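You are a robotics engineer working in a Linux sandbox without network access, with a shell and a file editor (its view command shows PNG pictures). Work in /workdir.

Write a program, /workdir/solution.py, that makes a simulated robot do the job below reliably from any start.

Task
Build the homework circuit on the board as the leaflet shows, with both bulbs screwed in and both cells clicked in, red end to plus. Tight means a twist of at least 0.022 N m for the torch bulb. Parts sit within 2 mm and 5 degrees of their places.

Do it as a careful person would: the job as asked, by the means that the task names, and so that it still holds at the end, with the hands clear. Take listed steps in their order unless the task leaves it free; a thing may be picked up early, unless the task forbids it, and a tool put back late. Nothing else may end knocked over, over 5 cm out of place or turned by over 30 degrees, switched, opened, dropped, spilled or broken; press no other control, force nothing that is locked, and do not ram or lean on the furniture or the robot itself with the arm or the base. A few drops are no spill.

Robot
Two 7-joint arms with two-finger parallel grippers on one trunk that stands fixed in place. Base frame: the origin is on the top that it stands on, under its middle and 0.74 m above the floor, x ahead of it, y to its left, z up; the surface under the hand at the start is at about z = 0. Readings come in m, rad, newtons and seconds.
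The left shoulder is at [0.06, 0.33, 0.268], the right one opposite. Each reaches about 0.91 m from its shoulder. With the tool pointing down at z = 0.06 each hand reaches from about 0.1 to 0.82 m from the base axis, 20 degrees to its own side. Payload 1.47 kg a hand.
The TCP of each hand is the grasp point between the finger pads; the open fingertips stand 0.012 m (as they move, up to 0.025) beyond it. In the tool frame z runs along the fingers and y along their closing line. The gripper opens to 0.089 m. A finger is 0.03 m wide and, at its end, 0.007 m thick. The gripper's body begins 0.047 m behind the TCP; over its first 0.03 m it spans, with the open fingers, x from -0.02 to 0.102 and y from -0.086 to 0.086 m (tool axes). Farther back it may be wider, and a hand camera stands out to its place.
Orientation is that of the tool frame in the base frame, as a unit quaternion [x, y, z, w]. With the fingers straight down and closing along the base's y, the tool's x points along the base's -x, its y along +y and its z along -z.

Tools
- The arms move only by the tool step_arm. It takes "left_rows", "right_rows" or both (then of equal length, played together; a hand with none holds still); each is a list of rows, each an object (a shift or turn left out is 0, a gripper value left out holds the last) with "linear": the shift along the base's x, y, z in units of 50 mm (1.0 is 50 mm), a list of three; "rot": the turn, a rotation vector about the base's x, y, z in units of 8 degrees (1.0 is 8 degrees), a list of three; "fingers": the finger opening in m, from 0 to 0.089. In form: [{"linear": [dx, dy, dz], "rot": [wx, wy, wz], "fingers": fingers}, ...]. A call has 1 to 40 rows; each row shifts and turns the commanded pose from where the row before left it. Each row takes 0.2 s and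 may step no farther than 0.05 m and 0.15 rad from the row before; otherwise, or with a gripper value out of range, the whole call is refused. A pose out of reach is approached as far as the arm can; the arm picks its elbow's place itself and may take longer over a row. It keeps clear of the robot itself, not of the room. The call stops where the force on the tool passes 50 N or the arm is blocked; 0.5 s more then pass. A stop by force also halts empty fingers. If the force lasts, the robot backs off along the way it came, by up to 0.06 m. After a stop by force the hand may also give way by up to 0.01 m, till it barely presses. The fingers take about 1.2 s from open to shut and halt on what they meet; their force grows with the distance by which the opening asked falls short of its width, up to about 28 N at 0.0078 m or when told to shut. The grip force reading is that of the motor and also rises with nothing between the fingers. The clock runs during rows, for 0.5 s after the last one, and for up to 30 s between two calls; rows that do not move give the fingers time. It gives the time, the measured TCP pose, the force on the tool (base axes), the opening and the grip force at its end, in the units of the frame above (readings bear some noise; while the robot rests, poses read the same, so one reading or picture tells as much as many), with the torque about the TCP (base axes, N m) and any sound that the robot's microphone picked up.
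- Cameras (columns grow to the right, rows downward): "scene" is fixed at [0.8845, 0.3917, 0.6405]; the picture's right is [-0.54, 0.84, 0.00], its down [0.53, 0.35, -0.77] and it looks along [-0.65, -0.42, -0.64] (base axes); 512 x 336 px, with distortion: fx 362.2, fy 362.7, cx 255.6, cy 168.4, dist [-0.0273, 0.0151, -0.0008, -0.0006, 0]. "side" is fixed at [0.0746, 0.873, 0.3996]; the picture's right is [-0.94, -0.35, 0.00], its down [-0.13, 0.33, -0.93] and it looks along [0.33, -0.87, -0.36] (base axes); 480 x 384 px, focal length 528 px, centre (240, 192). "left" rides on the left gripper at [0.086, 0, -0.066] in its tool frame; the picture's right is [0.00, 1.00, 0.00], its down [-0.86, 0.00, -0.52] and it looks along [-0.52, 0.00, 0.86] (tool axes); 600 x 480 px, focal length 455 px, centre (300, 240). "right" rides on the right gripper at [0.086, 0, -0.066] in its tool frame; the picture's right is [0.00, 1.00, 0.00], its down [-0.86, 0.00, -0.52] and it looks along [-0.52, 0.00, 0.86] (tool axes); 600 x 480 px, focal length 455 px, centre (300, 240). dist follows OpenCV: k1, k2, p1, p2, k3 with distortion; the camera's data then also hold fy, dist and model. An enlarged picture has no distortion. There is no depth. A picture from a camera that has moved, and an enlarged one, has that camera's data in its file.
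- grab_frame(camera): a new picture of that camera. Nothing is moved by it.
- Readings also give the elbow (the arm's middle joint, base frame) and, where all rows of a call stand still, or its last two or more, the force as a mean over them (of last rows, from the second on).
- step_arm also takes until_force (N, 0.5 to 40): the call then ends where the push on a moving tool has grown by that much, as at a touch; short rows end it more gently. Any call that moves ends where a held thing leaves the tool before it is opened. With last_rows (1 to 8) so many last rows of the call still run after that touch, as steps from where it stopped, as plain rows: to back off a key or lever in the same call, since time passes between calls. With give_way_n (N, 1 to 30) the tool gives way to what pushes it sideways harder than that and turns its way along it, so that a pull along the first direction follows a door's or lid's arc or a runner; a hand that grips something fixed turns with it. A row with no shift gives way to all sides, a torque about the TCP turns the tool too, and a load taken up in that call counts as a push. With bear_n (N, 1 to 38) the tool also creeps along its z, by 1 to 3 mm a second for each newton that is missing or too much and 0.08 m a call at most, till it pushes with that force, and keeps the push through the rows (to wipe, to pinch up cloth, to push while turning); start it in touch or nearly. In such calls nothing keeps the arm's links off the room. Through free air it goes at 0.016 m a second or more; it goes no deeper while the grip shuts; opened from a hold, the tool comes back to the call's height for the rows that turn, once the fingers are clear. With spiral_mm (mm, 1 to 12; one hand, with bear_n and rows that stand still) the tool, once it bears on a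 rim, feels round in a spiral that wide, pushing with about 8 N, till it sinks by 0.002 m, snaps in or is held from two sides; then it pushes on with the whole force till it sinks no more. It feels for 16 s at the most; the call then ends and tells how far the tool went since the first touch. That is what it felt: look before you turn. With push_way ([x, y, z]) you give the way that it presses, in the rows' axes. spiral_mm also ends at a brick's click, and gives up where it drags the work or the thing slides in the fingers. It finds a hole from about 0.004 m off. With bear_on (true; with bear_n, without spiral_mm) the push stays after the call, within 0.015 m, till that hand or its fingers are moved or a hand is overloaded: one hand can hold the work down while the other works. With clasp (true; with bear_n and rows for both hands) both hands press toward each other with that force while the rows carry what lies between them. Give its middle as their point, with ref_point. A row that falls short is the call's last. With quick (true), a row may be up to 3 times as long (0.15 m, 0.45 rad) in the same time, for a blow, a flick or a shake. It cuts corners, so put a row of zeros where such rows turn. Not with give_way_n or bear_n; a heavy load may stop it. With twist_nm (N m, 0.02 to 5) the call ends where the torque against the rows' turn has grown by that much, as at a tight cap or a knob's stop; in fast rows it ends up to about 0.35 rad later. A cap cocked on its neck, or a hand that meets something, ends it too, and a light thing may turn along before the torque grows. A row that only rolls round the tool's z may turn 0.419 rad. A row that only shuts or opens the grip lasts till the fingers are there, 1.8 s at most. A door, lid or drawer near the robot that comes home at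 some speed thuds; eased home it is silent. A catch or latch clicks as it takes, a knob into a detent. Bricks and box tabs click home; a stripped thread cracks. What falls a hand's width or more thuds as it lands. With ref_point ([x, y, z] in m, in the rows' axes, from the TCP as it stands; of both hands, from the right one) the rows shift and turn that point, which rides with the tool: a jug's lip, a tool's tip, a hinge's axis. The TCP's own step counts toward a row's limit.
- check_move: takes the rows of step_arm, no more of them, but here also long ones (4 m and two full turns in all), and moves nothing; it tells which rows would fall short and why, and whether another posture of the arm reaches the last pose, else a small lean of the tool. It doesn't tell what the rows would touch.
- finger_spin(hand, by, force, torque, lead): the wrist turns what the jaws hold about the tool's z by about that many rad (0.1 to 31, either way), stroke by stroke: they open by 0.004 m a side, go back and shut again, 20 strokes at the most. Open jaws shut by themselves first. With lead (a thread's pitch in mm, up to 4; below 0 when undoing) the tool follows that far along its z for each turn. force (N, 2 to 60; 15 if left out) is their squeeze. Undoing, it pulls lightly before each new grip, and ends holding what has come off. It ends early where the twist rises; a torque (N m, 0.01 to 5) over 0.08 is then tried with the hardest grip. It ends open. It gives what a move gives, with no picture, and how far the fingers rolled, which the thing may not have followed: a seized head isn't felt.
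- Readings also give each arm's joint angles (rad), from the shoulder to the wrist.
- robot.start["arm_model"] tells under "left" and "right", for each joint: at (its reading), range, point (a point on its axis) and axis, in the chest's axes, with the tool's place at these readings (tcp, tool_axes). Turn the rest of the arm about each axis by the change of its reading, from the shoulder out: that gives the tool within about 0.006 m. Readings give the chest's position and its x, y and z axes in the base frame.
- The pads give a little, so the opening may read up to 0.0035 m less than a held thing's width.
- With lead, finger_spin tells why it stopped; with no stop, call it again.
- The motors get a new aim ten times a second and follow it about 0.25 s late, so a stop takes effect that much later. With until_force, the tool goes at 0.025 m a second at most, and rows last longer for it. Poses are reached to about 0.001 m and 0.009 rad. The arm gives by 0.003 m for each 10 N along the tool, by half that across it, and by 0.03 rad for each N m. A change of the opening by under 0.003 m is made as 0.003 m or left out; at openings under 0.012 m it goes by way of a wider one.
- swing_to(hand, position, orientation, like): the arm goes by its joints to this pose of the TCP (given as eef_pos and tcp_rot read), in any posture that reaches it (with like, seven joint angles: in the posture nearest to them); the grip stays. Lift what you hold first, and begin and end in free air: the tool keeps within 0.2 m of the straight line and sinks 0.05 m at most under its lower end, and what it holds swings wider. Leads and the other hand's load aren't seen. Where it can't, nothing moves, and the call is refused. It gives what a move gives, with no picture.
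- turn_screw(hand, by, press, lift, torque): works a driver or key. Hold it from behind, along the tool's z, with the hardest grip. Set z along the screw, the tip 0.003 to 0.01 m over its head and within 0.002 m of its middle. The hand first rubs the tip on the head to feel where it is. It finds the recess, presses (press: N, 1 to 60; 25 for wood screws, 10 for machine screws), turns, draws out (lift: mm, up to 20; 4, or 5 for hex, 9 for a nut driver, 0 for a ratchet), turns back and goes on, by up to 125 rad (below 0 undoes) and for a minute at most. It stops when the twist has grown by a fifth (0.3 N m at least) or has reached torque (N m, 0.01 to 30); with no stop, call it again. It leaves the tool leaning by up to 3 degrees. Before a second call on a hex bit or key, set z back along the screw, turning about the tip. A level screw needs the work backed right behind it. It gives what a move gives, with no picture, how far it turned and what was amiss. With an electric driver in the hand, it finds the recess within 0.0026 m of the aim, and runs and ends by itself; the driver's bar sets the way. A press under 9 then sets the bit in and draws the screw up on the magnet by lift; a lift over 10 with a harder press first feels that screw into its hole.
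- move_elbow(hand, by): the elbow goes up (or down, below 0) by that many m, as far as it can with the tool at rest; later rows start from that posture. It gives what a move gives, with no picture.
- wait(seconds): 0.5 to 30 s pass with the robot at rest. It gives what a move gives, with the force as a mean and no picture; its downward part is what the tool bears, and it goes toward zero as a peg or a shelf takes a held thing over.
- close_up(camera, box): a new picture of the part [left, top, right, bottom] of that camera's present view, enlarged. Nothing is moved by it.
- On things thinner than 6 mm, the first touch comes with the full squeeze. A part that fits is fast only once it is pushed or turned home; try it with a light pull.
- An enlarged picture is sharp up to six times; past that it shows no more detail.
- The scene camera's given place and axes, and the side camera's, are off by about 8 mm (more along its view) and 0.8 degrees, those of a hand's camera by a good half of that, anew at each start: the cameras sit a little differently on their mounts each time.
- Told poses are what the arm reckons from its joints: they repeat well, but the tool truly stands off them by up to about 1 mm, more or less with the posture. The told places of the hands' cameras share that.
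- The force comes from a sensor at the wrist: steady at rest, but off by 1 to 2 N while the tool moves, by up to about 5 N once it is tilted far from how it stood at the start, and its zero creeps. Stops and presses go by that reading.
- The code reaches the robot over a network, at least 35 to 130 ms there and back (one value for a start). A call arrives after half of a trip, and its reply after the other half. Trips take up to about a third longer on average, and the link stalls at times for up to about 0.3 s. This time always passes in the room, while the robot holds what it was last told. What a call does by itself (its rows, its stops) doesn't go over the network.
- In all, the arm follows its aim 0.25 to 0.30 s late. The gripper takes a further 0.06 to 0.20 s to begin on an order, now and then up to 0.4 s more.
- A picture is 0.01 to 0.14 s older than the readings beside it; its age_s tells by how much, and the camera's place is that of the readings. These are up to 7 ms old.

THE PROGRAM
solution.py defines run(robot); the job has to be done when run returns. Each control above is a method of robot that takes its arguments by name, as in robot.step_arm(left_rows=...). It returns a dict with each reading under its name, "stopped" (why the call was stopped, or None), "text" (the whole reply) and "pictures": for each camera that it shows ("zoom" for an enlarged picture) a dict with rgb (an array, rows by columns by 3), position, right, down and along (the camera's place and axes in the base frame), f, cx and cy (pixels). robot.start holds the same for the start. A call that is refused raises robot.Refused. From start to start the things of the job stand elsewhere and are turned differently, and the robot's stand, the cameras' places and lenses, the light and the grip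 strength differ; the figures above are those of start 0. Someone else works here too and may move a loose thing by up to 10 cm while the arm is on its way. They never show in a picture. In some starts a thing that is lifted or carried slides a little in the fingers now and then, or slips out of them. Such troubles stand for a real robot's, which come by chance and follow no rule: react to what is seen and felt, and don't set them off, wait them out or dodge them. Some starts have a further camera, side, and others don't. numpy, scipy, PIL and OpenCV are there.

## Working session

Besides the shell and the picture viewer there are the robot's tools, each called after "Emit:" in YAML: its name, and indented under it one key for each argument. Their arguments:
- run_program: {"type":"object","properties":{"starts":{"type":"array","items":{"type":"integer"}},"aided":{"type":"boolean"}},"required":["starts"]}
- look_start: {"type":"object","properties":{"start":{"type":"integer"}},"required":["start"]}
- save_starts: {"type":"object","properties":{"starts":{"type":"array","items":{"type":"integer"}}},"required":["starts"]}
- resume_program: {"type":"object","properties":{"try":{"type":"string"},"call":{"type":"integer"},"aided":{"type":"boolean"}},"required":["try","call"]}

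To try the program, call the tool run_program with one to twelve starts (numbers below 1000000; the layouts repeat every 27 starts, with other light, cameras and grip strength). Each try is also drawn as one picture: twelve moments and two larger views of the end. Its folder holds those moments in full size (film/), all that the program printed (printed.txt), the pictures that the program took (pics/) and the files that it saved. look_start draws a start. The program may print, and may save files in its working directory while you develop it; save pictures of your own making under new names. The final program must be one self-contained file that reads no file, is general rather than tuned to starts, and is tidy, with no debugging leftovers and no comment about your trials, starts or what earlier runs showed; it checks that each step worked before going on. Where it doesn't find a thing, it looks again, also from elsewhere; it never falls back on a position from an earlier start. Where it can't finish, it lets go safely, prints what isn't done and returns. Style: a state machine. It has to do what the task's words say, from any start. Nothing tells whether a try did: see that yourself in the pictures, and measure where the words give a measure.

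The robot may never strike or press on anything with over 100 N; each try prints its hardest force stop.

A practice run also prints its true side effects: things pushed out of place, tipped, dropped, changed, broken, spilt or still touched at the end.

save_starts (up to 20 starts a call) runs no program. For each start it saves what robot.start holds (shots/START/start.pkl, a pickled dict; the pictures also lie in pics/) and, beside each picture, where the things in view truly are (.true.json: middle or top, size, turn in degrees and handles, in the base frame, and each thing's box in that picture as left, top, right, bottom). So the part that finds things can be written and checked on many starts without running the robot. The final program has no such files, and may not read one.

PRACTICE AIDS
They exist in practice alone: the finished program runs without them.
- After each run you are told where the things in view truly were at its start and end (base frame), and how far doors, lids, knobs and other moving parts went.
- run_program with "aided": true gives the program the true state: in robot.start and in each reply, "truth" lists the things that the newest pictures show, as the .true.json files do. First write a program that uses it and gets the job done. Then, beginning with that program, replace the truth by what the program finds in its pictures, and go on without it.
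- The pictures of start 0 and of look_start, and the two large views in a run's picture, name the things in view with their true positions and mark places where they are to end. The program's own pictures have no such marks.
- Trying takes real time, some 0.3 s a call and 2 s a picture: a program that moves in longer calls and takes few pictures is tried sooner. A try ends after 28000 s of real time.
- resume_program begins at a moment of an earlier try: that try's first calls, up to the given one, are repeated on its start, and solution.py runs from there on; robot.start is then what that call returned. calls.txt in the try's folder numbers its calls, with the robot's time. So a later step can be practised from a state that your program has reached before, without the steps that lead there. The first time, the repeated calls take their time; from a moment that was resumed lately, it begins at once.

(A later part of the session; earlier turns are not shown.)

```bash
cd /workdir; cat src/f_find.py src/g_room.py
```

```text
# ---------------------------------------------------------------------------------------------------------------------
# Finding the parts
# ---------------------------------------------------------------------------------------------------------------------

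# For each colour, the hues in degrees and the saturations at which it begins, is full, stays full and ends.
# Yellow turns amber on a face that is lit by way of the table.
COLOURS = {
    "red": ((-35, -20, 9, 16), (0.35, 0.55, 1, 2)),
    "wood": ((8, 15, 30, 35), (0.3, 0.42, 0.84, 0.95)),
    "brass": ((22, 28, 40, 44), (0.35, 0.55, 1, 2)),
    "amber": ((24, 29, 70, 85), (0.74, 0.82, 1, 2)),
    "yellow": ((37, 42, 70, 85), (0.25, 0.45, 1, 2)),
    "green": ((70, 95, 160, 180), (0.2, 0.4, 1, 2)),
    "blue": ((185, 200, 245, 270), (0.2, 0.4, 1, 2)),
    "pale": ((-62, -61, 301, 302), (-1, 0, 0.35, 0.58)),
}

# How far a fit may move a part along and about its own axes.
LYING_SPREAD = np.array([0.01, 0.01, 0.01, 0.01, 0.1, 0.3])
TUMBLED_SPREAD = np.array([0.005] * 3 + [0.2] * 3)

# Points (x, y) on a block's long faces: plain ones, and those of its holes and of the fitting on its top.
PLAIN_SPOTS = [(-0.023, 0), (0.023, 0), *itertools.product((-0.011, 0.011), (-0.0055, 0.0055))]
MARK_SPOTS = [(-0.017, 0), (0.017, 0), (-0.004, 0), (0.004, 0)]
FACE_MARKS = {0: (1, 1, 1, 1), 90: (0, 0, 0, 0), 180: (1, 1, 0, 0), 270: (0, 0, 0, 0)}


def likeness(colours, name):
    """How much balanced colours are of the named one, from 0 to 1."""
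    hue, saturation, value = cv2.split(cv2.cvtColor(colours, cv2.COLOR_RGB2HSV))
    bands = [COLOURS[name]] + [COLOURS["amber"]] * (name == "yellow")
    return np.max([np.interp((hue + 60) % 360 - 60, hues, (0, 1, 1, 0))
                   * np.interp(saturation * value / (value + 6), saturations, (0, 1, 1, 0))
                   for hues, saturations in bands], axis=0)


def outline(solid, view, pose):
    """Points on a solid's outline in a view, with the outline's direction there."""
    pixels = view.project(apply(pose, solid.points))
    hull = cv2.convexHull(pixels.astype(np.float32), returnPoints=False)[:, 0]
    ahead = np.roll(hull, -1)
    lengths = np.linalg.norm(pixels[ahead] - pixels[hull], axis=1) + 1e-9
    count = int(np.linalg.norm(solid.box.half) / 0.0005) + 4
    marks = (np.arange(count) + 0.5) / count * lengths.sum()
    side = np.searchsorted(lengths.cumsum(), marks)
    sides = (solid.points[ahead] - solid.points[hull])[side]
    points = solid.points[ahead][side] - sides * ((lengths.cumsum()[side] - marks) / lengths[side])[:, None]
    return points, unit(sides), np.ptp(pixels, axis=0).max()


def fit_part(kind, views, pose, spread, reaches, hiders=()):
    def seek(view, pose, reach):
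        found = []
        for solid in SOLIDS[kind]:
            def out_of_colour(profile):
                like = likeness(profile, solid.colour)
                step = np.linalg.norm(slope(profile), axis=-1) * 60 / (profile.max((1, 2))[:, None] + 40)
                inside, outside = np.roll(like, 4, 1), np.roll(like, -4, 1)
                return step * inside * (1 - (0.7 if solid.colour == "pale" else 0.95) * outside)

            points, tangents, size = outline(solid, view, pose)
            if size > 14 or kind in ROUND or not found:
                others = [other.box.moved(pose) for other in SOLIDS[kind] if other is not solid]
                found.append(seek_edges(view, pose, points, tangents, solid.box.pose[None, :3, 3], reach, out_of_colour,
                                        [*others, *hiders]))
        return Edges(view, *(np.concatenate([getattr(edges, name) for edges in found])
                             for name in ("points", "normals", "lines")), sum(edges.sought for edges in found))

    return settle(seek, views, pose, spread, reaches)


def masks(view, colour):
    """Where a colour shows. What is pale comes in two: bright like a bulb's glass, and grey like its thread."""
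    mask = likeness(view.colours(), colour) > 0.5
    if colour != "pale":
        return [mask]
    value = view.rgb.max(-1) * mask
    brightest = np.maximum(cv2.dilate(value, np.ones((25, 25))), 100)
    return [value > 0.75 * brightest, (value > 0.25 * brightest) & (value < 0.75 * brightest)]


def patches(view, colour, height, known):
    """The level poses of the patches of a colour that have about the size of a part or of a bulb's piece."""
    least, most = (60, 500) if colour == "pale" else (130, 2600)
    for mask in masks(view, colour):
        mask = cv2.morphologyEx((mask & ~silhouettes(view, known, 0.001)).astype(np.uint8), cv2.MORPH_OPEN,
                                np.ones((3, 3)))
        mask = cv2.morphologyEx(mask, cv2.MORPH_CLOSE, np.ones((3, 3)))
        for contour in cv2.findContours(mask, cv2.RETR_LIST, cv2.CHAIN_APPROX_SIMPLE)[0]:
            if cv2.contourArea(contour, oriented=True) > -40:
                continue
            hull = view.on_level(cv2.convexHull(contour)[:, 0], height)[:, :2] * 1000
            moments = cv2.moments(hull.astype(np.float32))
            if least < moments["m00"] < most and np.ptp(hull, axis=0).max() < 1.7 * np.sqrt(most):
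                yaw = 0.5 * np.arctan2(2 * moments["mu11"], moments["mu20"] - moments["mu02"])
                yield shift(*np.array([moments["m10"], moments["m01"]]) / moments["m00"] / 1000) @ turn(z=yaw)


def filled(kind, view, pose, hiders=()):
    """How far a part's body shows its colours where it is thought to be, from 0 to 1."""
    shares, values = [], []
    for solid in SOLIDS[kind][:2 if kind in ROUND else 1]:
        middle = solid.box.pose[:3, 3]
        rim = outline(solid, view, pose)[0]
        points = apply(pose, np.concatenate([middle + share * (rim - middle) for share in (0.45, 0.75)]))
        for box in [*view.fingers(), *hiders, *(other.box.moved(pose) for other in SOLIDS[kind] if other is not solid)]:
            points = points[~box.hides(points, view.eye)]
        colours = view.at(view.project(points)) * view.camera.gains
        if len(colours) > 5:
            shares.append(likeness(colours[None], solid.colour).mean() / (0.85 if kind == "bulb" else 0.65))
            values.append(np.median(colours))
    if kind == "bulb" and len(values) == 2 and abs(pose[2, 0]) < 0.5:
        shares.append(np.interp(values[1] / (values[0] + 1), (0.85, 0.95), (1, 0)))
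    return min(1.0, min(shares, default=0))


def sureness(kind, fit, hiders=()):
    """For each view of a fit, how well the part's outline and its colour show there."""
    return fit.shares() * [filled(kind, edges.view, fit.pose, hiders) for edges in fit.edges]


def level_spread(pose, aside=0.01, up=0.0001, tilt=0.001):
    """The spread for a fit that may move and turn a part on the level, but hardly lift or tilt it."""
    upright = np.arange(3) == abs(pose[2, :3]).argmax()
    return np.append(np.where(upright, up, aside), np.where(upright, 0.3, tilt))


def fit_lying(kind, views, patch, hiders):
    """The fit of a part that lies the right way up at a patch of its first colour in the first view, or None."""
    if kind == "bulb":
        places = [turn(z=way) @ shift(back) for way in np.arange(0, 360, 30) * DEG for back in (0, -0.0145)]
    else:
        places = [turn(z=way) @ shift(0.007) for way in (0, np.pi)] if kind == "cell" else [np.eye(4)]
    guesses = [patch @ place @ LYINGS[kind][0] for place in places]
    shown = np.array([filled(kind, views[0], guess, hiders) for guess in guesses])
    fits = [fit_part(kind, views[:1], guesses[index], level_spread(patch), (0.008, 0.004, 0.0015), hiders)
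            for index in (-shown).argsort()[:4] if shown[index] > max(0.3, shown.max() - 0.4)]
    best = max(fits, key=lambda fit: sureness(kind, fit, hiders)[0], default=None)
    if best is None or sureness(kind, best, hiders)[0] < 0.5:
        return None
    return fit_part(kind, views, best.pose, LYING_SPREAD, (0.006, 0.004, 0.002, 0.002), hiders)


def marked(fit, hiders):
    """How well the marks on a block's faces agree with the way up of its fit, from 0 to 1."""
    agreed = total = 1e-3
    for (roll, marks), edges in itertools.product(FACE_MARKS.items(), fit.edges):
        view, face = edges.view, fit.pose @ turn(x=roll * DEG) @ shift(z=BLOCK_HALF[1 if roll % 180 else 2])
        points = apply(face, np.insert(MARK_SPOTS + PLAIN_SPOTS, 2, 0, axis=1))
        weights = np.full(len(points), max(view.pixels(unit(view.eye - face[:3, 3]) @ face[:3, 2], face) - 250, 0))
        for box in [*view.fingers(), *hiders]:
            weights[box.hides(points, view.eye)] = 0
        colours = view.at(view.project(points))
        if len(colours) == len(points) and weights[4:].astype(bool).sum() > 2:
            plain = np.median(colours[4:][weights[4:] > 0], axis=0)
            contrast = np.linalg.norm(colours[:4] - plain, axis=1) / (np.linalg.norm(plain) + 5)
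            agreed += weights[:4] @ (1 - abs(np.interp(contrast, (0.1, 0.4), (0, 1)) - marks))
            total += weights[:4].sum()
    return agreed / total


def fit_rolled(kind, views, pose, hiders):
    """The fit of a part whose length lies about as in this pose, but whose way up is not known."""
    reaches = (0.004, 0.002, 0.001)
    if kind in ROUND:
        return fit_part(kind, views, pose, TUMBLED_SPREAD * (1, 1, 1, 0.01, 1, 1), reaches, hiders)
    fits = [fit_part(kind, views, pose @ turn(x=roll * DEG), TUMBLED_SPREAD, reaches, hiders) for roll in (0, 30, 60)]
    pose = max(fits, key=lambda fit: fit.share).pose
    fits = [fit_part(kind, views, pose @ turn(x=roll * DEG), TUMBLED_SPREAD, reaches[1:], hiders)
            for roll in FACE_MARKS]
    return max(fits, key=lambda fit: fit.share + 3 * marked(fit, hiders))


def fit_tumbled(kind, views, patch, hiders):
    """The fit of a part that lies anyhow at a patch of its first colour in the first view, or None.

    Guesses at its middle and direction are bred till it lies within its colours in all the views.
    """
    solids, dice = SOLIDS[kind][:2 if kind in ROUND else 1], np.random.default_rng(0)
    cores = [[(x, *(solid.box.half[1:].min() - 0.0015) * np.array([np.cos(a), np.sin(a)]))
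              for x in solid.box.pose[0, 3] + np.linspace(-1, 1, 5) * (solid.box.half[0] - 0.0015)
              for a in np.arange(0, 360, 60) * DEG] for solid in solids]
    maps = []
    for view, (solid, core) in itertools.product(views, zip(solids, cores)):
        closing = np.ones((int(view.pixels(0.008, patch)) + 1,) * 2)
        like = cv2.morphologyEx(likeness(view.colours(), solid.colour), cv2.MORPH_CLOSE, closing)
        like[silhouettes(view, [*view.fingers(), *hiders], 0.001)] = 0.5
        maps.append((view, cv2.blur(like, closing[::2, ::2].shape), core))

    def poses(guesses):
        along = unit(guesses[:, 3:])
        across = unit(np.cross((0, 1e-6, 1), along))
        found = np.tile(np.eye(4), (len(guesses), 1, 1))
        found[:, :3] = np.stack([along, across, np.cross(along, across), guesses[:, :3]], -1)
        return found

    middles = views[0].on_level(views[0].project(patch[:3, 3] + (0, 0, 0.008)), dice.uniform(0.007, 0.04, (600, 1)))
    guesses = np.hstack([middles, unit(dice.normal(size=(600, 3)))])
    for stir in np.geomspace(1, 0.1, 8):
        guesses = guesses + stir * dice.normal(size=guesses.shape) * np.repeat((0.005, 0.25), 3)
        scores = np.mean([ndimage.map_coordinates(like, view.project(apply(poses(guesses), core)).T[::-1], order=0,
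                                                  cval=0.5).mean(0) for view, like, core in maps], axis=0)
        guesses = guesses[np.repeat((-scores).argsort()[:40], 15)]
    return fit_rolled(kind, views, poses(guesses[:1])[0], hiders) if scores.max() > 0.6 else None


def seen_part(kind, fit, hiders):
    """How surely the views show a fitted part (0 unless two of them do), and that part."""
    part, best = Part(kind, fit.pose), np.sort(np.append(sureness(kind, fit, hiders), (0, 0)))[::-1][:3]
    if part.lies_flat():
        part.pose = part.flattened()
    return best[1] * (0.003 < fit.pose[2, 3] < 0.06), best.mean(), part


def find_parts(kind, count, views, known, level, fit_at, least):
    """So many parts of a kind, outside the known boxes, that two views show at least so surely; the surest first."""
    def taken(place, parts):
        return any(box.distance(place) < 0.003 for box in known + [box for part in parts for box in part.boxes()])

    found, certain = [], []
    for view, patch in ((view, patch) for view in views
                        for patch in patches(view, SOLIDS[kind][0].colour, level + 0.008, known)):
        if len(certain) == count:
            break
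        middle = patch[:3, 3] + (0, 0, level + 0.008)
        others = [other for other in views if other is not view and other.shows(other.project(middle), 15)]
        hiders = [box for box in known if box.distance(middle) < 0.07]
        fit = not taken(middle, certain) and fit_at(kind, [view, *others], shift(z=level) @ patch, hiders)
        if fit:
            second, mean, part = seen_part(kind, fit, hiders)
            if second > least and not taken(part.pose[:3, 3], certain):
                found.append((mean, part))
                certain += [part] * int(mean > 0.9)
    parts = []
    for _, part in sorted(found, key=lambda item: -item[0]):
        if not taken(part.pose[:3, 3], parts):
            parts.append(part)
    return parts[:count]


# ---------------------------------------------------------------------------------------------------------------------
# What the arms must keep clear of
# ---------------------------------------------------------------------------------------------------------------------

CLUTTER_TOP = 0.3
UNDER_SHOULDER = 0.18
CELL_SIZE = 0.004
LAYER = 0.006
LAYERS = np.arange(LAYER / 2, CLUTTER_TOP, LAYER)
WOODWORK_TOP = 0.035
BASE_COLUMN = (0.063, 0.27)
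BASE_GUARD = (np.array([0.018, 0, 0.057]), np.array([-0.0115, 0, 0.25]), 0.071)
LINK_MARGIN = 0.014
SELF_MARGIN = 0.025
TRUNK_COLUMNS = ((0.065, 0.115), (0.025, 2.0))


def column_distance(points, place, radius, top):
    beside, above = np.linalg.norm(points[..., :2] - place, axis=-1) - radius, points[..., 2] - top
    return np.hypot(np.maximum(beside, 0), np.maximum(above, 0)) + np.minimum(np.maximum(beside, above), 0)


def capsule_distance(points, start, end, radius):
    share = np.clip((points - start) @ (end - start) / ((end - start) @ (end - start)), 0, 1)
    return np.linalg.norm(points - start - share[..., None] * (end - start), axis=-1) - radius


def woodwork(view):
    """Which pixels show wood, and which of them show a lighter wood than the table's."""
    colours = cv2.GaussianBlur(view.colours(), None, 1.0)
    hue, saturation, value = cv2.split(cv2.cvtColor(colours, cv2.COLOR_RGB2HSV))
    wood = likeness(colours, "wood") > 0.5
    if wood.sum() < 1000:
        return wood, wood
    around = cv2.blur(value * wood, (151, 151)) / (cv2.blur(wood.astype(np.float32), (151, 151)) + 1e-3)
    saturation = saturation * value / (value + 6)
    richer, brighter = saturation - np.median(saturation[wood]), value / np.median(value[wood])
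    wood &= (richer > -0.17) & ((richer < 0.06) | (brighter < 1.35))
    wood |= ndimage.binary_opening((abs(hue - 32) < 8) & (abs(richer + 0.08) < 0.09) & (brighter > 1.6), iterations=2)
    return wood, wood & (brighter > 1.25) & (value > 1.15 * around)


class Room:
    """The things on the table: the board and the parts as boxes, all else as heights on a grid.

    Only one arm is busy at a time; the other one keeps to its resting place.
    """

    def __init__(self):
        self.arms, self.parts, self.busy = [], [], None
        self.board = self.origin = self.places = self.heights = self.to_wood = self.field = None
        self.free = self.blocked = self.lighter = None

    def expect(self, board):
        """Takes the table around the board to be full of things, except under the arms' shoulders."""
        self.board = board
        self.origin = np.array([-0.2, board[1, 3] - 0.8])
        self.places = self.origin + np.moveaxis(np.mgrid[:275, :400], 0, -1) * CELL_SIZE
        self.heights = np.full(self.places.shape[:2], CLUTTER_TOP)
        self.to_wood, self.lighter = np.ones(self.heights.shape), np.zeros(self.heights.shape)
        self.free, self.blocked = np.zeros((2, len(LAYERS), *self.heights.shape), np.int16)
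        near_board = abs(self.places[..., 1] - board[1, 3]) < 0.6
        for arm in self.arms:
            offset = self.places - arm.chain.shoulder[:2]
            under = (np.linalg.norm(offset, axis=-1) < 0.2) & (near_board | (offset[..., 0] < 0.1))
            self.heights[under] = UNDER_SHOULDER
        self.measure()

    def columns(self):
        return ([(arm.chain.shoulder[:2], *BASE_COLUMN) for arm in self.arms]
                + [(np.zeros(2), *size) for size in TRUNK_COLUMNS])

    def board_boxes(self):
        plate = Box.between((*-BOARD_HALF, -BOARD_TOP), (*BOARD_HALF, 0))
        return [box.moved(self.board) for box in (plate, *CRADLE_BOXES)]

    def on_board(self, part):
        return part.raised and (abs((inverse(self.board) @ part.pose)[:2, 3]) < BOARD_HALF + 0.01).all()

    def carve(self, views):
        """Lowers the heights wherever a view looks through to the bare table, the board or a part."""
        grid = (self.origin, CELL_SIZE, self.heights.shape)
        known = self.board_boxes() + [box for part in self.parts for box in part.boxes()]
        for view in views:
            hidden = silhouettes(view, view.fingers(), 0.003)
            wood, lighter = woodwork(view)
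            bare = cv2.erode((wood | silhouettes(view, known, 0.005)).astype(np.uint8), np.ones((5, 5))) * ~hidden
            verdict = np.dstack([bare, (bare == 0) & ~hidden]).astype(np.uint8) * 255
            for free, blocked, level in zip(self.free, self.blocked, LAYERS):
                flat = view.plan(verdict, *grid, level) > 128
                free += flat[..., 0]
                blocked += flat[..., 1]
            self.lighter += view.plan(((2 * lighter - wood) * ~hidden).astype(np.float32), *grid, 0.008)
        standing = np.logical_and.accumulate(self.free == 0)
        solid = standing | ((self.free == 0) & (self.blocked >= 3) & ndimage.maximum_filter(standing, (5, 13, 13)))
        heights = (solid * (LAYERS + LAYER / 2)[:, None, None].astype(np.float32)).max(0)
        for place, radius, _ in self.columns():
            heights[np.linalg.norm(self.places - place, axis=-1) < max(radius + 0.025, 0.05)] = 0
        self.heights = np.minimum(self.heights, heights)
        wooden = ndimage.binary_closing((self.lighter > 0) | (self.heights > 0.03), iterations=3)
        wooden = ndimage.binary_opening(ndimage.binary_fill_holes(wooden), iterations=3)
        self.to_wood = ndimage.distance_transform_edt(~wooden) * CELL_SIZE
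        self.measure()

    def measure(self):
        """Tabulates the distance from the heights."""
        levels = np.arange(0, CLUTTER_TOP + 0.1, LAYER)
        squares = np.full((len(levels), *self.heights.shape), 1.0, np.float32)
        for index, level in enumerate(levels[levels < self.heights.max()]):
            beside = cv2.distanceTransform((self.heights <= level + 1e-4).astype(np.uint8), cv2.DIST_L2, 5)
            beside = (np.clip(beside, 0.5, 100) - 0.5) * CELL_SIZE
            above = np.maximum(levels[index:] - level - LAYER, 0).astype(np.float32)
            np.minimum(squares[index:], beside ** 2 + above[:, None, None] ** 2, out=squares[index:])
        self.field = np.sqrt(squares)

    def cells(self, points):
        return np.moveaxis((points[..., :2] - self.origin) / CELL_SIZE, -1, 0)

    def wood_distance(self, points):
        """How far points are, seen from above, from the low wooden things that the heights leave out."""
        return ndimage.map_coordinates(self.to_wood, self.cells(points), order=1, mode="nearest")

    def clearance(self, centres, radii, ignore=()):
        """How far each ball keeps from the table and from the things on it."""
        levels = centres[..., 2]
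        room = ndimage.map_coordinates(self.field, [levels / LAYER, *self.cells(centres)], order=1, mode="nearest")
        room = np.minimum(room, levels)
        low = levels - radii < 0.09
        points = centres[low]
        if len(points):
            near = np.hypot(self.wood_distance(points), np.maximum(points[:, 2] - WOODWORK_TOP, 0))
            near[np.broadcast_to(radii, low.shape)[low] < 0.015] = 1.0
            span = Box.between(points.min(0), points.max(0))
            parts = [part for part in self.parts if part not in ignore and span.distance(part.pose[:3, 3]) < 0.1]
            for box in self.board_boxes() + [box for part in parts for box in part.boxes()]:
                near = np.minimum(near, box.distance(points))
            on_board = apply(inverse(self.board), points)
            among = on_board[:, 2] < 0.025
            near[among] = np.minimum(near[among], column_distance(on_board[among, None], PINS, *PIN_SIZE).min(1))
            room[low] = np.minimum(room[low], near)
        return room - radii

    def fixed_clearance(self, centres, radii):
        """How far each ball keeps from the arms' bases and from the trunk."""
        return np.min([column_distance(centres, *column) for column in self.columns()], axis=0) - radii

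    def guard_clearance(self, tools, gap):
        """By how much the robot's own guard lets the hand take these poses."""
        balls = guard_balls(gap)
        return np.min([capsule_distance(apply(tools, balls[:, :3]) - arm.chain.shoulder * (1, 1, 0), *BASE_GUARD)
                       - balls[:, 3] for arm in self.arms], axis=(0, -1))

    def arm_clearance(self, arm, postures, gap, ignore):
        centres, radii = arm.chain.balls(postures, np.vstack([hand_balls(gap), arm.load]))
        fixed = self.fixed_clearance(centres, radii + LINK_MARGIN * (radii > 0.04))[:, UPPER_ARM.stop:]
        room = np.min([self.clearance(centres, radii, ignore).min(1), fixed.min(1),
                       self.guard_clearance(arm.chain.tool_pose(postures), gap)], axis=0)
        pairs = [(centres[:, LOWER_ARM], radii[LOWER_ARM], centres[:, UPPER_ARM], radii[UPPER_ARM])]
        pairs += [(centres, radii, *other.chain.balls(other.rest[None], hand_balls(other.gap)[::3]))
                  for other in self.arms if other is not arm]
        for a, a_radii, b, b_radii in pairs:
            squares = (a * a).sum(-1)[..., None] + (b * b).sum(-1)[:, None] - 2 * a @ np.swapaxes(b, 1, 2)
            room = np.minimum(room, (np.sqrt(np.maximum(squares, 0)) - a_radii[:, None] - b_radii).min((1, 2))
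                              - SELF_MARGIN)
        return room
```

```bash
cd /workdir; cat src/h_arm.py
```

```text
# ---------------------------------------------------------------------------------------------------------------------
# Moving an arm
# ---------------------------------------------------------------------------------------------------------------------

ROW_SHIFT = 0.05
ROW_TURN = 8 * DEG
JOINT_EFFORT = np.array([1.0, 1.0, 0.8, 0.8, 0.5, 0.5, 0.3])
ROUTE_ROOM = 0.02
AMONG_PARTS = 0.08
NO_LOAD = np.zeros((0, 4))
WAYS_OUT = [np.array([shift(z=0.04 * step) for step in range(1, 9)])] + [
    np.array([shift(*beside(np.zeros(3), bearing, 0.03, 0.008) * step) for step in (1, 2, 3, 4)])
    for bearing in np.arange(0, 360, 45) * DEG]


class Trouble(Exception):
    """A step did not work."""


class NoRoute(Trouble):
    """An arm cannot be sent where it is wanted."""


class Arm:
    def __init__(self, robot, hand, room):
        self.robot, self.hand, self.room = robot, hand, room
        self.camera, self.reply, self.load = Camera(), robot.start, NO_LOAD
        self.chain = self.aim = None
        self.allow_for_drift()
        self.rest = self.posture
        self.dice = np.random.default_rng(0)
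        room.arms.append(self)

    def allow_for_drift(self):
        self.chain = Chain(self.robot.start, self.hand, self.camera.drift)
        self.aim = self.tool

    def reading(self, name):
        return np.array(self.reply[f"{self.hand}_{name}"])

    @property
    def tool(self):
        told = frame(self.reading("eef_pos"), Rotation.from_quat(self.reading("tcp_rot")).as_matrix())
        return self.camera.drift @ told

    @property
    def posture(self):
        return self.reading("joint angles")

    @property
    def gap(self):
        return float(self.reading("finger_gap"))

    def call(self, control, **arguments):
        try:
            self.reply = getattr(self.robot, control)(**arguments)
        except self.robot.Refused as refusal:
            raise NoRoute(f"{control} was refused: {refusal}") from refusal
        return self.reply["stopped"]

    def step(self, rows, **options):
        return self.call("step_arm", **{f"{self.hand}_rows": rows}, **options)

    def rows(self, tools):
        return [{"linear": list((b - a)[:3, 3] / ROW_SHIFT), "rot": list(rotation_vector(b @ inverse(a)) / ROW_TURN)}
                for a, b in zip([self.aim, *tools], tools)]

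    def follow(self, tools, **options):
        """Moves the tool through these poses, and tells whether it got to the last."""
        stopped = self.step(self.rows(tools) + [{}], **options)
        arrived = not stopped and close_to(self.tool, tools[-1], 0.004, 3 * DEG)
        self.aim = tools[-1] if arrived else self.tool
        return arrived

    def line(self, goal, stride=0.015, **options):
        way, spin = (goal - self.aim)[:3, 3], rotation_vector(goal @ inverse(self.aim))
        count = int(np.clip(np.ceil(max(np.linalg.norm(way) / stride, np.linalg.norm(spin) / 0.1)), 1, 36))
        shares = np.linspace(0, 1, count + 1)[1:]
        tools = [shift(*share * way) @ self.aim @ turn(*share * spin @ self.aim[:3, :3]) for share in shares]
        return self.follow(tools, **options)

    def back_off(self, way):
        return self.line(shift(*way) @ self.aim, stride=0.01)

    def lift(self, height):
        return self.back_off((0, 0, height))

    def rise(self):
        """Goes straight up if the fingers are down among the parts."""
        if self.tool[2, 3] < AMONG_PARTS:
            self.lift(AMONG_PARTS + 0.005 - self.tool[2, 3])

    def lower(self, goal, force, stride=0.004):
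        """Moves gently toward the goal till it is there or the push has grown by this force."""
        return self.line(goal, stride, until_force=force)

    def set_fingers(self, gap):
        self.step([{"fingers": float(gap)}])
        self.step([{}] * 2)

    def look(self):
        """A view taken once the arm has come to rest."""
        for _ in range(6):
            before = self.posture
            self.call("wait", seconds=0.5)
            if abs(self.posture - before).max() < 0.01:
                break
        view = View(self.robot.grab_frame(camera=self.hand)["pictures"][self.hand], self.camera, self.gap)
        self.camera.note_mount(inverse(self.tool) @ self.camera.drift @ view.told)
        return view

    def clearance(self, postures, gap=None, ignore=()):
        """By how much the arm and its load keep clear of everything in each posture."""
        return self.room.arm_clearance(self, postures, self.gap if gap is None else gap, ignore)

    def effort(self, postures):
        """How far postures are from the present one."""
        return np.linalg.norm((postures - self.posture) * JOINT_EFFORT, axis=-1)

    def best_posture(self, tool, gap=None, room=0.0, ignore=()):
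        """The easiest clear posture for a tool pose and its cost, or None."""
        postures = self.chain.postures(tool)
        costs = self.chain.strain(postures) + 0.15 * self.effort(postures)
        order = costs.argsort()[:40:2]
        clear = order[self.clearance(postures[order], gap, ignore) >= room] if len(order) else order
        return (postures[clear[0]], costs[clear[0]]) if len(clear) else None

    def waypoints(self, start, goal):
        """Postures by way of which the arm may go: its ends lifted or drawn aside, and others strewn between them."""
        moved = np.vstack([self.chain.along(posture, way @ self.chain.tool_pose(posture))[1:]
                           for posture in (start, goal) for way in WAYS_OUT])
        ends = np.vstack([start, goal, moved[self.clearance(moved) > 0]])
        a, b = ends[self.dice.integers(len(ends), size=(2, 160))]
        stir = self.dice.normal(size=(160, 7)) * np.geomspace(0.1, 0.7, 160)[:, None]
        strewn = np.clip(a + (b - a) * self.dice.random((160, 1)) + stir, self.chain.low + 0.15, self.chain.high - 0.15)
        return np.vstack([ends, strewn[self.clearance(strewn) >= ROUTE_ROOM]])

    def seek_route(self, goal, widening):
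        """Postures joined by clear straight stretches that lead to the goal posture, the lower the better, or None.

        The room that the arm must have widens with its distance from the route's ends.
        """
        nodes = np.array([self.posture, goal])
        ends = self.chain.tool_pose(nodes)[:, :3, 3]
        slack = np.minimum(self.clearance(nodes), 0) - 0.001

        def is_clear(a, b):
            postures = np.linspace(a, b, 3 + int(np.linalg.norm((b - a) * JOINT_EFFORT) / 0.025))
            away = np.linalg.norm(self.chain.tool_pose(postures)[:, None, :3, 3] - ends, axis=-1)
            return (self.clearance(postures) >= np.minimum((slack + widening * away).min(1), ROUTE_ROOM)).all()

        if is_clear(*nodes):
            return nodes
        nodes = self.waypoints(*nodes)
        tools = self.chain.tool_pose(nodes)
        toll = 0.1 + 2 * tools[:, 2, 3] * (len(self.load) > 0) + 0.5 * (1 + tools[:, 2, 2])
        costs = np.linalg.norm((nodes[:, None] - nodes) * JOINT_EFFORT, axis=-1) + toll[:, None] + toll
        checked = {}
        for _ in range(600):
            before = dijkstra(costs, indices=0, return_predecessors=True)[1]
            if before[1] < 0:
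                break
            path = [1]
            while path[0] != 0:
                path.insert(0, before[path[0]])
            for leg in zip(path, path[1:]):
                checked[leg] = checked.get(leg) or is_clear(*nodes[list(leg)])
                if not checked[leg]:
                    costs[leg] = costs[leg[::-1]] = np.inf
                    break
            else:
                return nodes[path]
        return None

    def route(self, goal):
        for widening in (0.15, 0.07, 0.03):
            nodes = self.seek_route(goal, widening)
            if nodes is not None:
                return nodes
        raise NoRoute("there is no clear way for the arm")

    def hop(self, posture):
        """Goes to a posture close by, by the joints or else by rows, and tells whether the arm has taken it."""
        tool = self.chain.tool_pose(posture)
        told = inverse(self.camera.drift) @ tool
        try:
            stopped = self.call("swing_to", hand=self.hand, position=list(told[:3, 3]), like=list(posture),
                                orientation=list(Rotation.from_matrix(told[:3, :3]).as_quat()))
            self.aim = self.tool if stopped else tool
        except NoRoute:
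            tools = self.chain.tool_pose(np.linspace(self.posture, posture, 31)[1:])
            if "every row is in reach" not in self.robot.check_move(**{f"{self.hand}_rows": self.rows(tools)})["text"]:
                raise
            stopped = not self.follow(tools)
        if stopped:
            raise Trouble(f"the {self.hand} arm did not get to where it was sent: {self.reply['stopped']}")
        return abs(self.posture - posture).max() < 0.2

    def travel(self, goal):
        """Goes to a posture, or to one close by with the same tool pose, in hops that keep to a checked route."""
        tool = self.chain.tool_pose(goal)
        for _ in range(8):
            nodes = self.route(goal)
            if self.room.busy not in (None, self):
                self.room.busy.park()
            self.room.busy = self
            hops = [posture for a, b in zip(nodes, nodes[1:])
                    for posture in np.linspace(a, b, 2 + int(np.linalg.norm((b - a) * JOINT_EFFORT) / 0.7))[1:]]
            if all(map(self.hop, hops)) or close_to(self.aim, tool, 0.001, DEG):
                return
            nearest = self.chain.along(self.posture, [tool])[1:]
            if len(nearest) and self.clearance(nearest)[0] > min(self.clearance(goal[None])[0], ROUTE_ROOM) / 2:
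                goal = nearest[0]
        raise NoRoute(f"the {self.hand} arm does not keep to its route")

    def go_to_best(self, choices, room=ROUTE_ROOM):
        """Goes to the best that it can reach of these (tool pose, penalty), and tells whether there was one."""
        ranked = []
        for tool, penalty in choices:
            if len(ranked) < 3 or penalty < ranked[2][0]:
                found = self.best_posture(tool, room=room)
                ranked += [(found[1] + penalty, found[0])] if found else []
                ranked.sort(key=lambda item: item[0])
        for _, posture in ranked[:3]:
            try:
                self.travel(posture)
                return True
            except NoRoute:
                continue
        return False

    def find_rest(self):
        """Goes up, and out to the arm's own side as far as there is room, and makes that its resting place."""
        side, stand = np.sign(self.chain.shoulder[1]), shift(*self.chain.shoulder[:2])
        ahead = shift(0.38, 0, 0.4) @ turn(z=np.pi) @ TOOL_DOWN
        choices = [(stand @ turn(z=side * out * DEG) @ ahead, (80 - out) / 100) for out in range(80, -21, -20)]
        if not self.go_to_best(choices):
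            raise Trouble(f"the {self.hand} arm finds no way to a resting place")
        self.rest, self.room.busy = self.posture, None

    def park(self):
        if self.room.busy is self:
            self.travel(self.rest)
            self.rest, self.room.busy = self.posture, None

    def aim_camera(self, eyes, target, rolls=np.arange(0, 360, 30) * DEG):
        """Takes the camera to the best of these (place, penalty) from which it can look at the target."""
        choices = []
        for (eye, penalty), roll in itertools.product(eyes, rolls):
            along = unit(target - eye)
            right = unit(np.cross(along, (np.cos(roll), np.sin(roll), 0)))
            tool = frame(eye, np.stack([right, np.cross(along, right), along], 1)) @ inverse(CAMERA_MOUNT)
            choices.append((tool, penalty + 1 + tool[2, 2]))
        return self.go_to_best(sorted(choices, key=lambda choice: choice[1]))
```

```bash
cd /workdir; cat src/i_plan.py src/i_shove.py
```

```text
# ---------------------------------------------------------------------------------------------------------------------
# Choosing how to move a part
# ---------------------------------------------------------------------------------------------------------------------

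HOVER = 0.055
FINGER_ROOM = 0.0045
EASY = 4.0
TIGHT = 0.0008
SQUARE_YAWS = (0, 90, 180, 270)
TOPPLE = 25 * DEG
STEEPEST = 67 * DEG


@dataclass(frozen=True)
class Grip:
    """A way to take a lying part: the hand's yaw against it and its lean, in degrees, and how far it is off the middle.

    At a yaw of 0 or 180 the pads meet the part's sides, at 90 or 270 its ends; other yaws serve in narrow places.
    A shallow grip keeps the fingertips above the rack's pegs or the board's pins.
    """
    yaw: int
    lean: int = 0
    offset: float = 0.0
    shallow: bool = False
    room: float = FINGER_ROOM

    @property
    def askew(self):
        return self.yaw % 90 != 0

    def footprint(self, part):
        return part.bed @ turn(z=self.yaw * DEG)

    def span(self, part):
        """From where to where the part reaches along the fingers' closing line."""
        across = apply(inverse(self.footprint(part)), part.body())[:, 1]
        return np.array([across.min(), across.max()])

    def width(self, part):
        return np.ptp(self.span(part))

    def least_width(self, part):
        """The part's width once it has settled between the pads."""
        return (Grip(0) if self.askew else self).width(part)

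    def opening(self, part):
        return self.width(part) + 2 * self.room

    def tool(self, part):
        """The tool pose that puts the pads on the part, with the fingertips just clear of what it lies on."""
        lean = self.lean * DEG
        depth = 0.0062 if self.lean else 0.0042
        if self.shallow:
            depth = 0.0006 if part.kind in ROUND else -0.0035
        pad_x = -0.0107 * np.clip(self.lean / 35, -1, 1)
        pad_z = fingertip(self.width(part)) - (depth - (0.0155 - abs(pad_x)) * abs(np.sin(lean))) / np.cos(lean)
        return (self.footprint(part) @ shift(self.offset, self.span(part).mean()) @ turn(y=lean) @ TOOL_DOWN
                @ shift(-pad_x, 0, -pad_z))

    def suits(self, part):
        """Whether the pads reach far enough over the part to hold it, and keep off a switch's button."""
        if part.kind == "switch" and abs(self.footprint(part)[:3, 1] @ part.pose[:3, 2]) > 0.1:
            return False
        if self.shallow:
            return part.kind != "bulb" or self.yaw % 180 == 0
        if self.yaw % 180 == 0 and part.kind != "bulb" and not part.tipped:
            return True
        x, _, z = (inverse(self.tool(part)) @ part.pose)[:3, 3]
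        return min(0.0155 - abs(x), fingertip(self.width(part)) - z) > (0.002 if part.kind in ROUND else -0.003)

    def cost(self):
        return 0.5 * (self.yaw % 180 != 0) + self.shallow + 60 * abs(self.offset) + 0.025 * abs(self.lean)

    def fits_slot(self, part):
        """Whether a part taken this way can go straight to its place."""
        if self.yaw % 180 or self.shallow or part.tipped or abs(self.offset) > 0.008:
            return False
        return {"bulb": self.lean >= 50, "cell": self.lean == 0}.get(part.kind, True)


def combine(yaws, leans, offsets=(0.0,), **options):
    return [Grip(*choice, **options) for choice in itertools.product(yaws, leans, offsets)]


def tight_grips(part, yaws):
    """Grips for narrow places."""
    offsets = (0.0, 0.004, -0.004, 0.007, -0.007, 0.011, -0.011)
    found = combine(yaws, (0, 12, -12, 24, -24, 36, -36, 50, -50), offsets, room=0.0028)
    found += combine([yaw for yaw in yaws if yaw % 90 == 0], (0,), offsets, room=0.0028, shallow=True)
    return [grip for grip in found if grip.suits(part)]


def square_grips(part):
    sides, ends, leans = (0, 180), (90, 270), (0, 15, -15, 30, -30)
    if part.kind == "bulb":
        found = combine(sides, leans) + combine(sides, (0,), (0.009, -0.009)) + combine((180,), (55, 50, 60))
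    else:
        found = combine(sides, leans, (0.0, 0.006, -0.006, 0.014, -0.014))
    found += combine(ends, leans) + combine(ends, (0,), (0.006, -0.006, 0.011, -0.011))
    if part.raised:
        found += combine(sides, (0,), (0.0, 0.007, -0.007), shallow=True)
    return sorted(found, key=Grip.cost)


def righting_ways(part):
    """The poses on the table from which a tipped part topples the right way up, or from its top onto a side."""
    for lying in LYINGS[part.kind][3:5] if part.lying[2, 2] < -0.5 else LYINGS[part.kind][:1]:
        roll = rotation_vector(lying @ inverse(part.lying))
        yield resting(part.kind, turn(*(roll - TOPPLE * unit(roll))) @ part.lying)


def can_lay(grip, part, pose):
    """Whether the hand keeps above the table when it brings a part into this pose."""
    tool, balls = pose @ inverse(part.pose) @ grip.tool(part), hand_balls(grip.opening(part))
    return -tool[2, 2] > np.cos(STEEPEST) and (apply(tool, balls[:, :3])[:, 2] - balls[:, 3]).min() > 2 * TIGHT


def fingertips_at(place, gap, yaw, lean=0.0):
    """The tool pose that has the fingers' ends at a place, or their lower edge if they lean."""
    return shift(*place) @ turn(z=yaw) @ turn(y=lean) @ TOOL_DOWN @ shift(0.0155 * np.sign(lean), 0, -fingertip(gap))


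@dataclass
class Stance:
    """A clear tool pose, the straight way up from it, and the posture at the top of that way."""
    tool: np.ndarray
    way: np.ndarray
    hover: np.ndarray
    cost: float


@dataclass
class Move:
    """A part's way to its slot, or to a free spot on the table if there is no slot."""
    arm: Arm
    part: Part
    grip: Grip
    pick: Stance
    goal: np.ndarray
    place: Stance
    slot: Slot = None

    @property
    def cost(self):
        return self.pick.cost + self.place.cost + min(self.grip.cost(), 1.0)


def pick_total(pick):
    _, grip, stance = pick
    return stance.cost + grip.cost()


class Planner:
    def __init__(self, room):
        self.room = room
        self.failures = []

    @contextmanager
    def attempt(self, tool):
        """Counts a tool pose as failed, so that other ones are preferred, unless the block runs to its end."""
        self.failures.append(tool)
        yield
        self.failures.pop()

    def failed(self, tool):
        """What earlier failures at or near a tool pose count against it."""
        return sum(3 * close_to(tool, failure, 0.005, 12 * DEG) + close_to(tool, failure, 0.025, 25 * DEG)
                   for failure in self.failures)

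    def hand_cost(self, tool, gap, ignore):
        """What it costs to have the hand at a pose: nothing in the open, and None where it would touch."""
        balls = hand_balls(gap)
        centres, radii = apply(tool, balls[:, :3]), balls[:, 3]
        room = np.minimum(self.room.clearance(centres, radii, ignore), self.room.fixed_clearance(centres, radii))
        body = radii > 0.015
        if min(room.min(), self.room.guard_clearance(tool, gap)) < TIGHT or room[body].min() < 0.004:
            return None
        return 100 * max(0.025 - room[body].min(), 0) + 400 * max(0.003 - room.min(), 0) + self.failed(tool)

    def pick_cost(self, part, grip):
        """What a grip risks beyond the hand's cost, above all by fingertips that may come down on low woodwork."""
        tips = finger_ends(grip.tool(part), grip.opening(part))
        near = np.interp(self.room.wood_distance(tips), (0.002, 0.014), (1, 0)) * (tips[:, 2] < 0.022)
        return 2 * grip.askew + (0 if grip.shallow and part.raised else 3 * near.max() + 10 * near.mean())

    def stance(self, arm, tool, gap, ignore, may_slant=False):
        cost = self.hand_cost(tool, gap, ignore)
        found = cost is not None and arm.best_posture(tool, gap, TIGHT, ignore)
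        if not found:
            return None
        for slant in (0, 1) if may_slant else (0,):
            way = HOVER * np.append(-slant * tool[:2, 2], 1)
            postures = arm.chain.along(found[0], [shift(*share * way) @ tool for share in (0.25, 0.5, 0.75, 1)])
            room = arm.clearance(postures, gap, ignore)
            if len(postures) == 5 and room.min() >= TIGHT:
                awkward = arm.chain.strain(postures).max() + np.linalg.norm(postures[-1] - postures[0])
                return Stance(tool, way, postures[-1], cost + awkward + 0.3 * slant + 120 * max(0.015 - room[-1], 0))
        return None

    def picks(self, part, grips):
        for grip, arm in itertools.product(grips, self.room.arms):
            stance = self.stance(arm, grip.tool(part), grip.opening(part), (part,), may_slant=True)
            if stance:
                stance.cost += self.pick_cost(part, grip)
                yield arm, grip, stance

    def seats(self, slot):
        """The poses in which a part fills a slot."""
        seat = self.room.board @ slot.pose
        if slot.kind == "bulb":
            return [seat @ turn(x=roll) for roll in np.arange(0, 360, 20) * DEG]
        return [seat] if slot.kind == "cell" else [seat, seat @ turn(z=np.pi)]

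    def placing(self, arm, part, hold, gap, slot):
        """The best (seat, stance) for putting a held part into a slot, or None."""
        stances = [(seat, self.stance(arm, shift(z=slot.entry) @ seat @ inverse(hold), gap, (part,)))
                   for seat in self.seats(slot)]
        return min((item for item in stances if item[1]), key=lambda item: item[1].cost, default=None)

    def direct(self, part, slot, placings=None):
        """The best move that takes a part straight to its slot, or None."""
        best, placings = None, {} if placings is None else placings
        for arm, grip, pick in self.picks(part, [grip for grip in square_grips(part) if grip.fits_slot(part)]):
            if best and best.cost < min(grip.cost(), 1.0) + 0.7:
                break
            if (arm, grip) not in placings:
                hold = inverse(pick.tool) @ part.pose
                placings[arm, grip] = self.placing(arm, part, hold, grip.opening(part), slot)
            if placings[arm, grip]:
                move = Move(arm, part, grip, pick, *placings[arm, grip], slot)
                best = move if best is None or move.cost < best.cost else best
        return best

    def free_spots(self, part):
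        """Roomy places on the table, those on the part's way to the board first."""
        middle = self.room.board[:3, 3]
        spots = np.array([(x, middle[1] + y, 0.015)
                          for x in np.arange(0.1, 0.5, 0.02) for y in np.arange(-0.44, 0.45, 0.02)])
        ring = [beside(spots, bearing, 0.03, 0) for bearing in np.arange(0, 360, 30) * DEG]
        room = self.room.clearance(np.stack([spots, *ring], 1), 0.0, (part,)).min(1)
        body = self.room.fixed_clearance(spots + (0, 0, 0.077), 0.0)
        spots = spots[(room > 0.012) & (body > 0.08) & (self.room.wood_distance(spots) > 0.04)]
        costs = np.linalg.norm(spots - middle, axis=1) + 0.4 * np.linalg.norm(spots - part.pose[:3, 3], axis=1)
        chosen = []
        for spot in spots[costs.argsort()]:
            if all(np.linalg.norm(spot - other) > 0.05 for other in chosen):
                chosen.append(spot)
        return chosen[:16]

    def onward_cost(self, part, slot, placings):
        """What it will cost to take a part from a free spot: to its slot, or to be righted."""
        if part.tipped:
            grips = [grip for grip in combine(SQUARE_YAWS, (0, -24), (-0.007,))
                     if any(can_lay(grip, part, way) for way in righting_ways(part))]
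            return min(map(pick_total, self.picks(part, grips)), default=np.inf)
        move = self.direct(part, slot, placings)
        return move.cost if move else np.inf

    def by_way_of_table(self, part, slot, picks, way):
        """The best move that lays a part this way on a free spot, and what it costs with the move after it."""
        best, placings = (None, np.inf), {}
        for spot in self.free_spots(part) if picks else ():
            for yaw in np.arange(0, 360, 30) * DEG:
                laid = Part(part.kind, shift(*spot[:2]) @ turn(z=yaw) @ way)
                moves = [Move(arm, part, grip, pick, laid.pose, place) for arm, grip, pick in picks
                         for place in [self.stance(arm, laid.pose @ inverse(part.pose) @ pick.tool,
                                                   grip.opening(part), (part,))] if place]
                move = min(moves, key=lambda move: move.cost, default=None)
                if move and move.cost < best[1]:
                    cost = move.cost + self.onward_cost(Part(part.kind, laid.flattened()), slot, placings)
                    best = (move, cost) if cost < best[1] else best
            if best[0] and best[1] < best[0].pick.cost + EASY * (1 + part.tipped):
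                break
        return best

    def easiest_picks(self, part, grips):
        """Each arm's best picks with these grips, no two of them turned alike."""
        costs = [self.hand_cost(grip.tool(part), grip.opening(part), (part,)) for grip in grips]
        rated = sorted(((cost + self.pick_cost(part, grip) + grip.cost(), grip)
                        for cost, grip in zip(costs, grips) if cost is not None), key=lambda item: item[0])
        best = {}
        for pick in sorted(itertools.islice(self.picks(part, [grip for _, grip in rated]), 40), key=pick_total):
            arm, grip, _ = pick
            best.setdefault((arm, grip.yaw, grip.lean), pick)
        return [pick for arm in self.room.arms for pick in [pick for pick in best.values() if pick[0] is arm][:3]]

    def righting(self, part, slot):
        """The best (move, cost) that rolls a tipped part toward the right way up."""
        grips = tight_grips(part, SQUARE_YAWS)
        return min((self.by_way_of_table(
            part, slot, self.easiest_picks(part, [grip for grip in grips if can_lay(grip, part, way)]), way)
            for way in righting_ways(part)), key=lambda item: item[1])

    def relocation(self, part, slot):
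        """The best (move, cost) by way of the table. A tipped part is rolled on the way, if there is room for it."""
        if part.tipped:
            rolled = self.righting(part, slot)
            if rolled[0]:
                return rolled
        grips = [] if part.tipped else [grip for grip in square_grips(part) if abs(grip.lean) <= 30]
        picks = self.easiest_picks(part, grips)
        if min(map(pick_total, picks), default=np.inf) > EASY:
            picks += self.easiest_picks(part, tight_grips(part, range(0, 360, 15)))
        return self.by_way_of_table(part, slot, picks, part.laying())

    def from_above(self, place, gap, yaws, part):
        """The best (arm, stance) that has the fingertips at a place on a part, pointing down, or None."""
        tools = [fingertips_at(place, gap, yaw) for yaw in yaws]
        found = [(arm, self.stance(arm, tool, gap, (part,))) for arm in self.room.arms for tool in tools]
        return min((item for item in found if item[1]), default=None,
                   key=lambda item: item[1].cost + 0.5 * item[0].effort(item[1].hover))

    def plan(self, parts, slot):
        """The next move toward filling a slot with one of these parts, or None."""
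        moves = [move for move in (self.direct(part, slot) for part in parts) if move]
        best = min(moves, key=lambda move: move.cost, default=None)
        if best and best.cost < EASY:
            return best
        for part in parts:
            detour, cost = self.relocation(part, slot)
            if detour and (best is None or cost + 1.0 < best.cost):
                return detour
        return best


# ---------------------------------------------------------------------------------------------------------------------
# Shoving a part that the fingers cannot get round
# ---------------------------------------------------------------------------------------------------------------------

ALL_ROUND = np.arange(0, 360, 15) * DEG
STROKES = np.arange(0, 0.065, 0.004)
LONGEST_DRAG = 0.02
PUSH_LEANS = (0, 12, -12, 24, -24, 30, -30, 36, -36)
PUSH_ASIDES = (0, 0.004, -0.004, 0.007, -0.007, 0.01, -0.01)

# Rings (radius, height) round a part that its gripping needs free: for the fingers and for the hand's body.
HAND_RINGS = ((0.012, 0), (0.018, 0), (0.024, 0), (0.06, 0.09))


@dataclass
class Shove:
    """A level stroke of the shut fingertips that pushes a part from behind, or presses on its top and drags it."""
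    arm: Arm
    part: Part
    start: Stance
    stroke: np.ndarray
    presses: bool


def free_strokes(room, part, longest):
    """The level ways along which a part can slide to where it is less hemmed in, the best first."""
    def clearance(centres, radii):
        wood = room.wood_distance(centres) + (centres[..., 2] > WOODWORK_TOP)
        return np.minimum(room.clearance(centres, radii, (part,)), wood - radii)

    lengths, balls = STROKES[STROKES <= longest], covering_balls(part.kind, part.pose)
    ways = np.array([[beside(np.zeros(3), bearing, length, 0) for length in lengths] for bearing in ALL_ROUND])
    left = clearance(balls[:, :3] + ways[:, :, None], balls[:, 3])
    passes = np.logical_and.accumulate((left > np.minimum(left[:, :1], 0) - 0.002).all(-1), axis=1)
    foot = np.append(part.pose[:2, 3], part.body()[:, 2].min() + 0.006)
    rings = np.array([beside(foot, bearing, *ring) for bearing in ALL_ROUND for ring in HAND_RINGS])
    hemmed = np.interp(clearance(rings + ways[:, :, None], 0.0), (0, 0.004), (1, 0)).mean(-1)
    gains = (hemmed[:, :1] - hemmed - 0.5 * lengths) * passes
    best = sorted(zip(gains, ways), key=lambda item: -item[0].max())
    return [way[gain.argmax()] for gain, way in best if gain.max() > max(0.02, 0.4 * gains.max())]


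def pushing_tools(part, way):
    """Poses of the shut hand behind a part, for pushing it along a level direction."""
    body, side = part.body(), np.cross(way, (0, 0, 1))
    behind = part.pose[:3, 3] + way * (((body - part.pose[:3, 3]) @ way).min() - 0.009)
    heights = body[:, 2].min() + 0.003, body[:, 2].max() - 0.004
    for height, lean, aside, flip in itertools.product(heights, PUSH_LEANS, PUSH_ASIDES, (0, np.pi)):
        place = np.append((behind + aside * side)[:2], height)
        yield fingertips_at(place, 0.0, np.arctan2(side[1], side[0]) + flip, lean * DEG)


def dragging_tools(part, way):
    """Poses of the shut hand on a part's top; first those that leave a round part room to roll under it."""
    body = part.body()
    top = body[body[:, 2] > body[:, 2].max() - 0.0005].mean(0)
    tools = [fingertips_at(top, 0.0, yaw) @ shift(x, y)
             for yaw in ALL_ROUND for x in (0, 0.005, -0.005, 0.009, -0.009) for y in (0, 0.003, -0.003)]
    return sorted(tools, key=lambda tool: np.linalg.norm((tool[:3, 3] - top + 0.003 * way)[:2]))


def find_shove(planner, part):
    """A shove that gives the fingers more room at a part, or None. A switch is not dragged, for its button."""
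    def is_clear(tool):
        tips = finger_ends(tool, 0.0)
        return (planner.room.wood_distance(tips[tips[:, 2] < 0.022]) > 0.004).all() and (
            planner.hand_cost(tool, 0.0, (part,)) is not None)

    for presses in (False, True)[:1 if part.kind == "switch" else 2]:
        for stroke in free_strokes(planner.room, part, LONGEST_DRAG if presses else STROKES[-1]):
            tools = (dragging_tools if presses else pushing_tools)(part, unit(stroke))
            for tool in tools:
                path = [shift(*share * stroke) @ tool for share in np.linspace(0, 1, 7)]
                if planner.failed(tool) or not all(map(is_clear, path)):
                    continue
                shoves = [Shove(arm, part, start, stroke, presses) for arm in planner.room.arms
                          for start in [planner.stance(arm, tool, 0.0, (part,), may_slant=True)] if start]
                if shoves:
                    return min(shoves, key=lambda shove: shove.start.cost)
    return None
```

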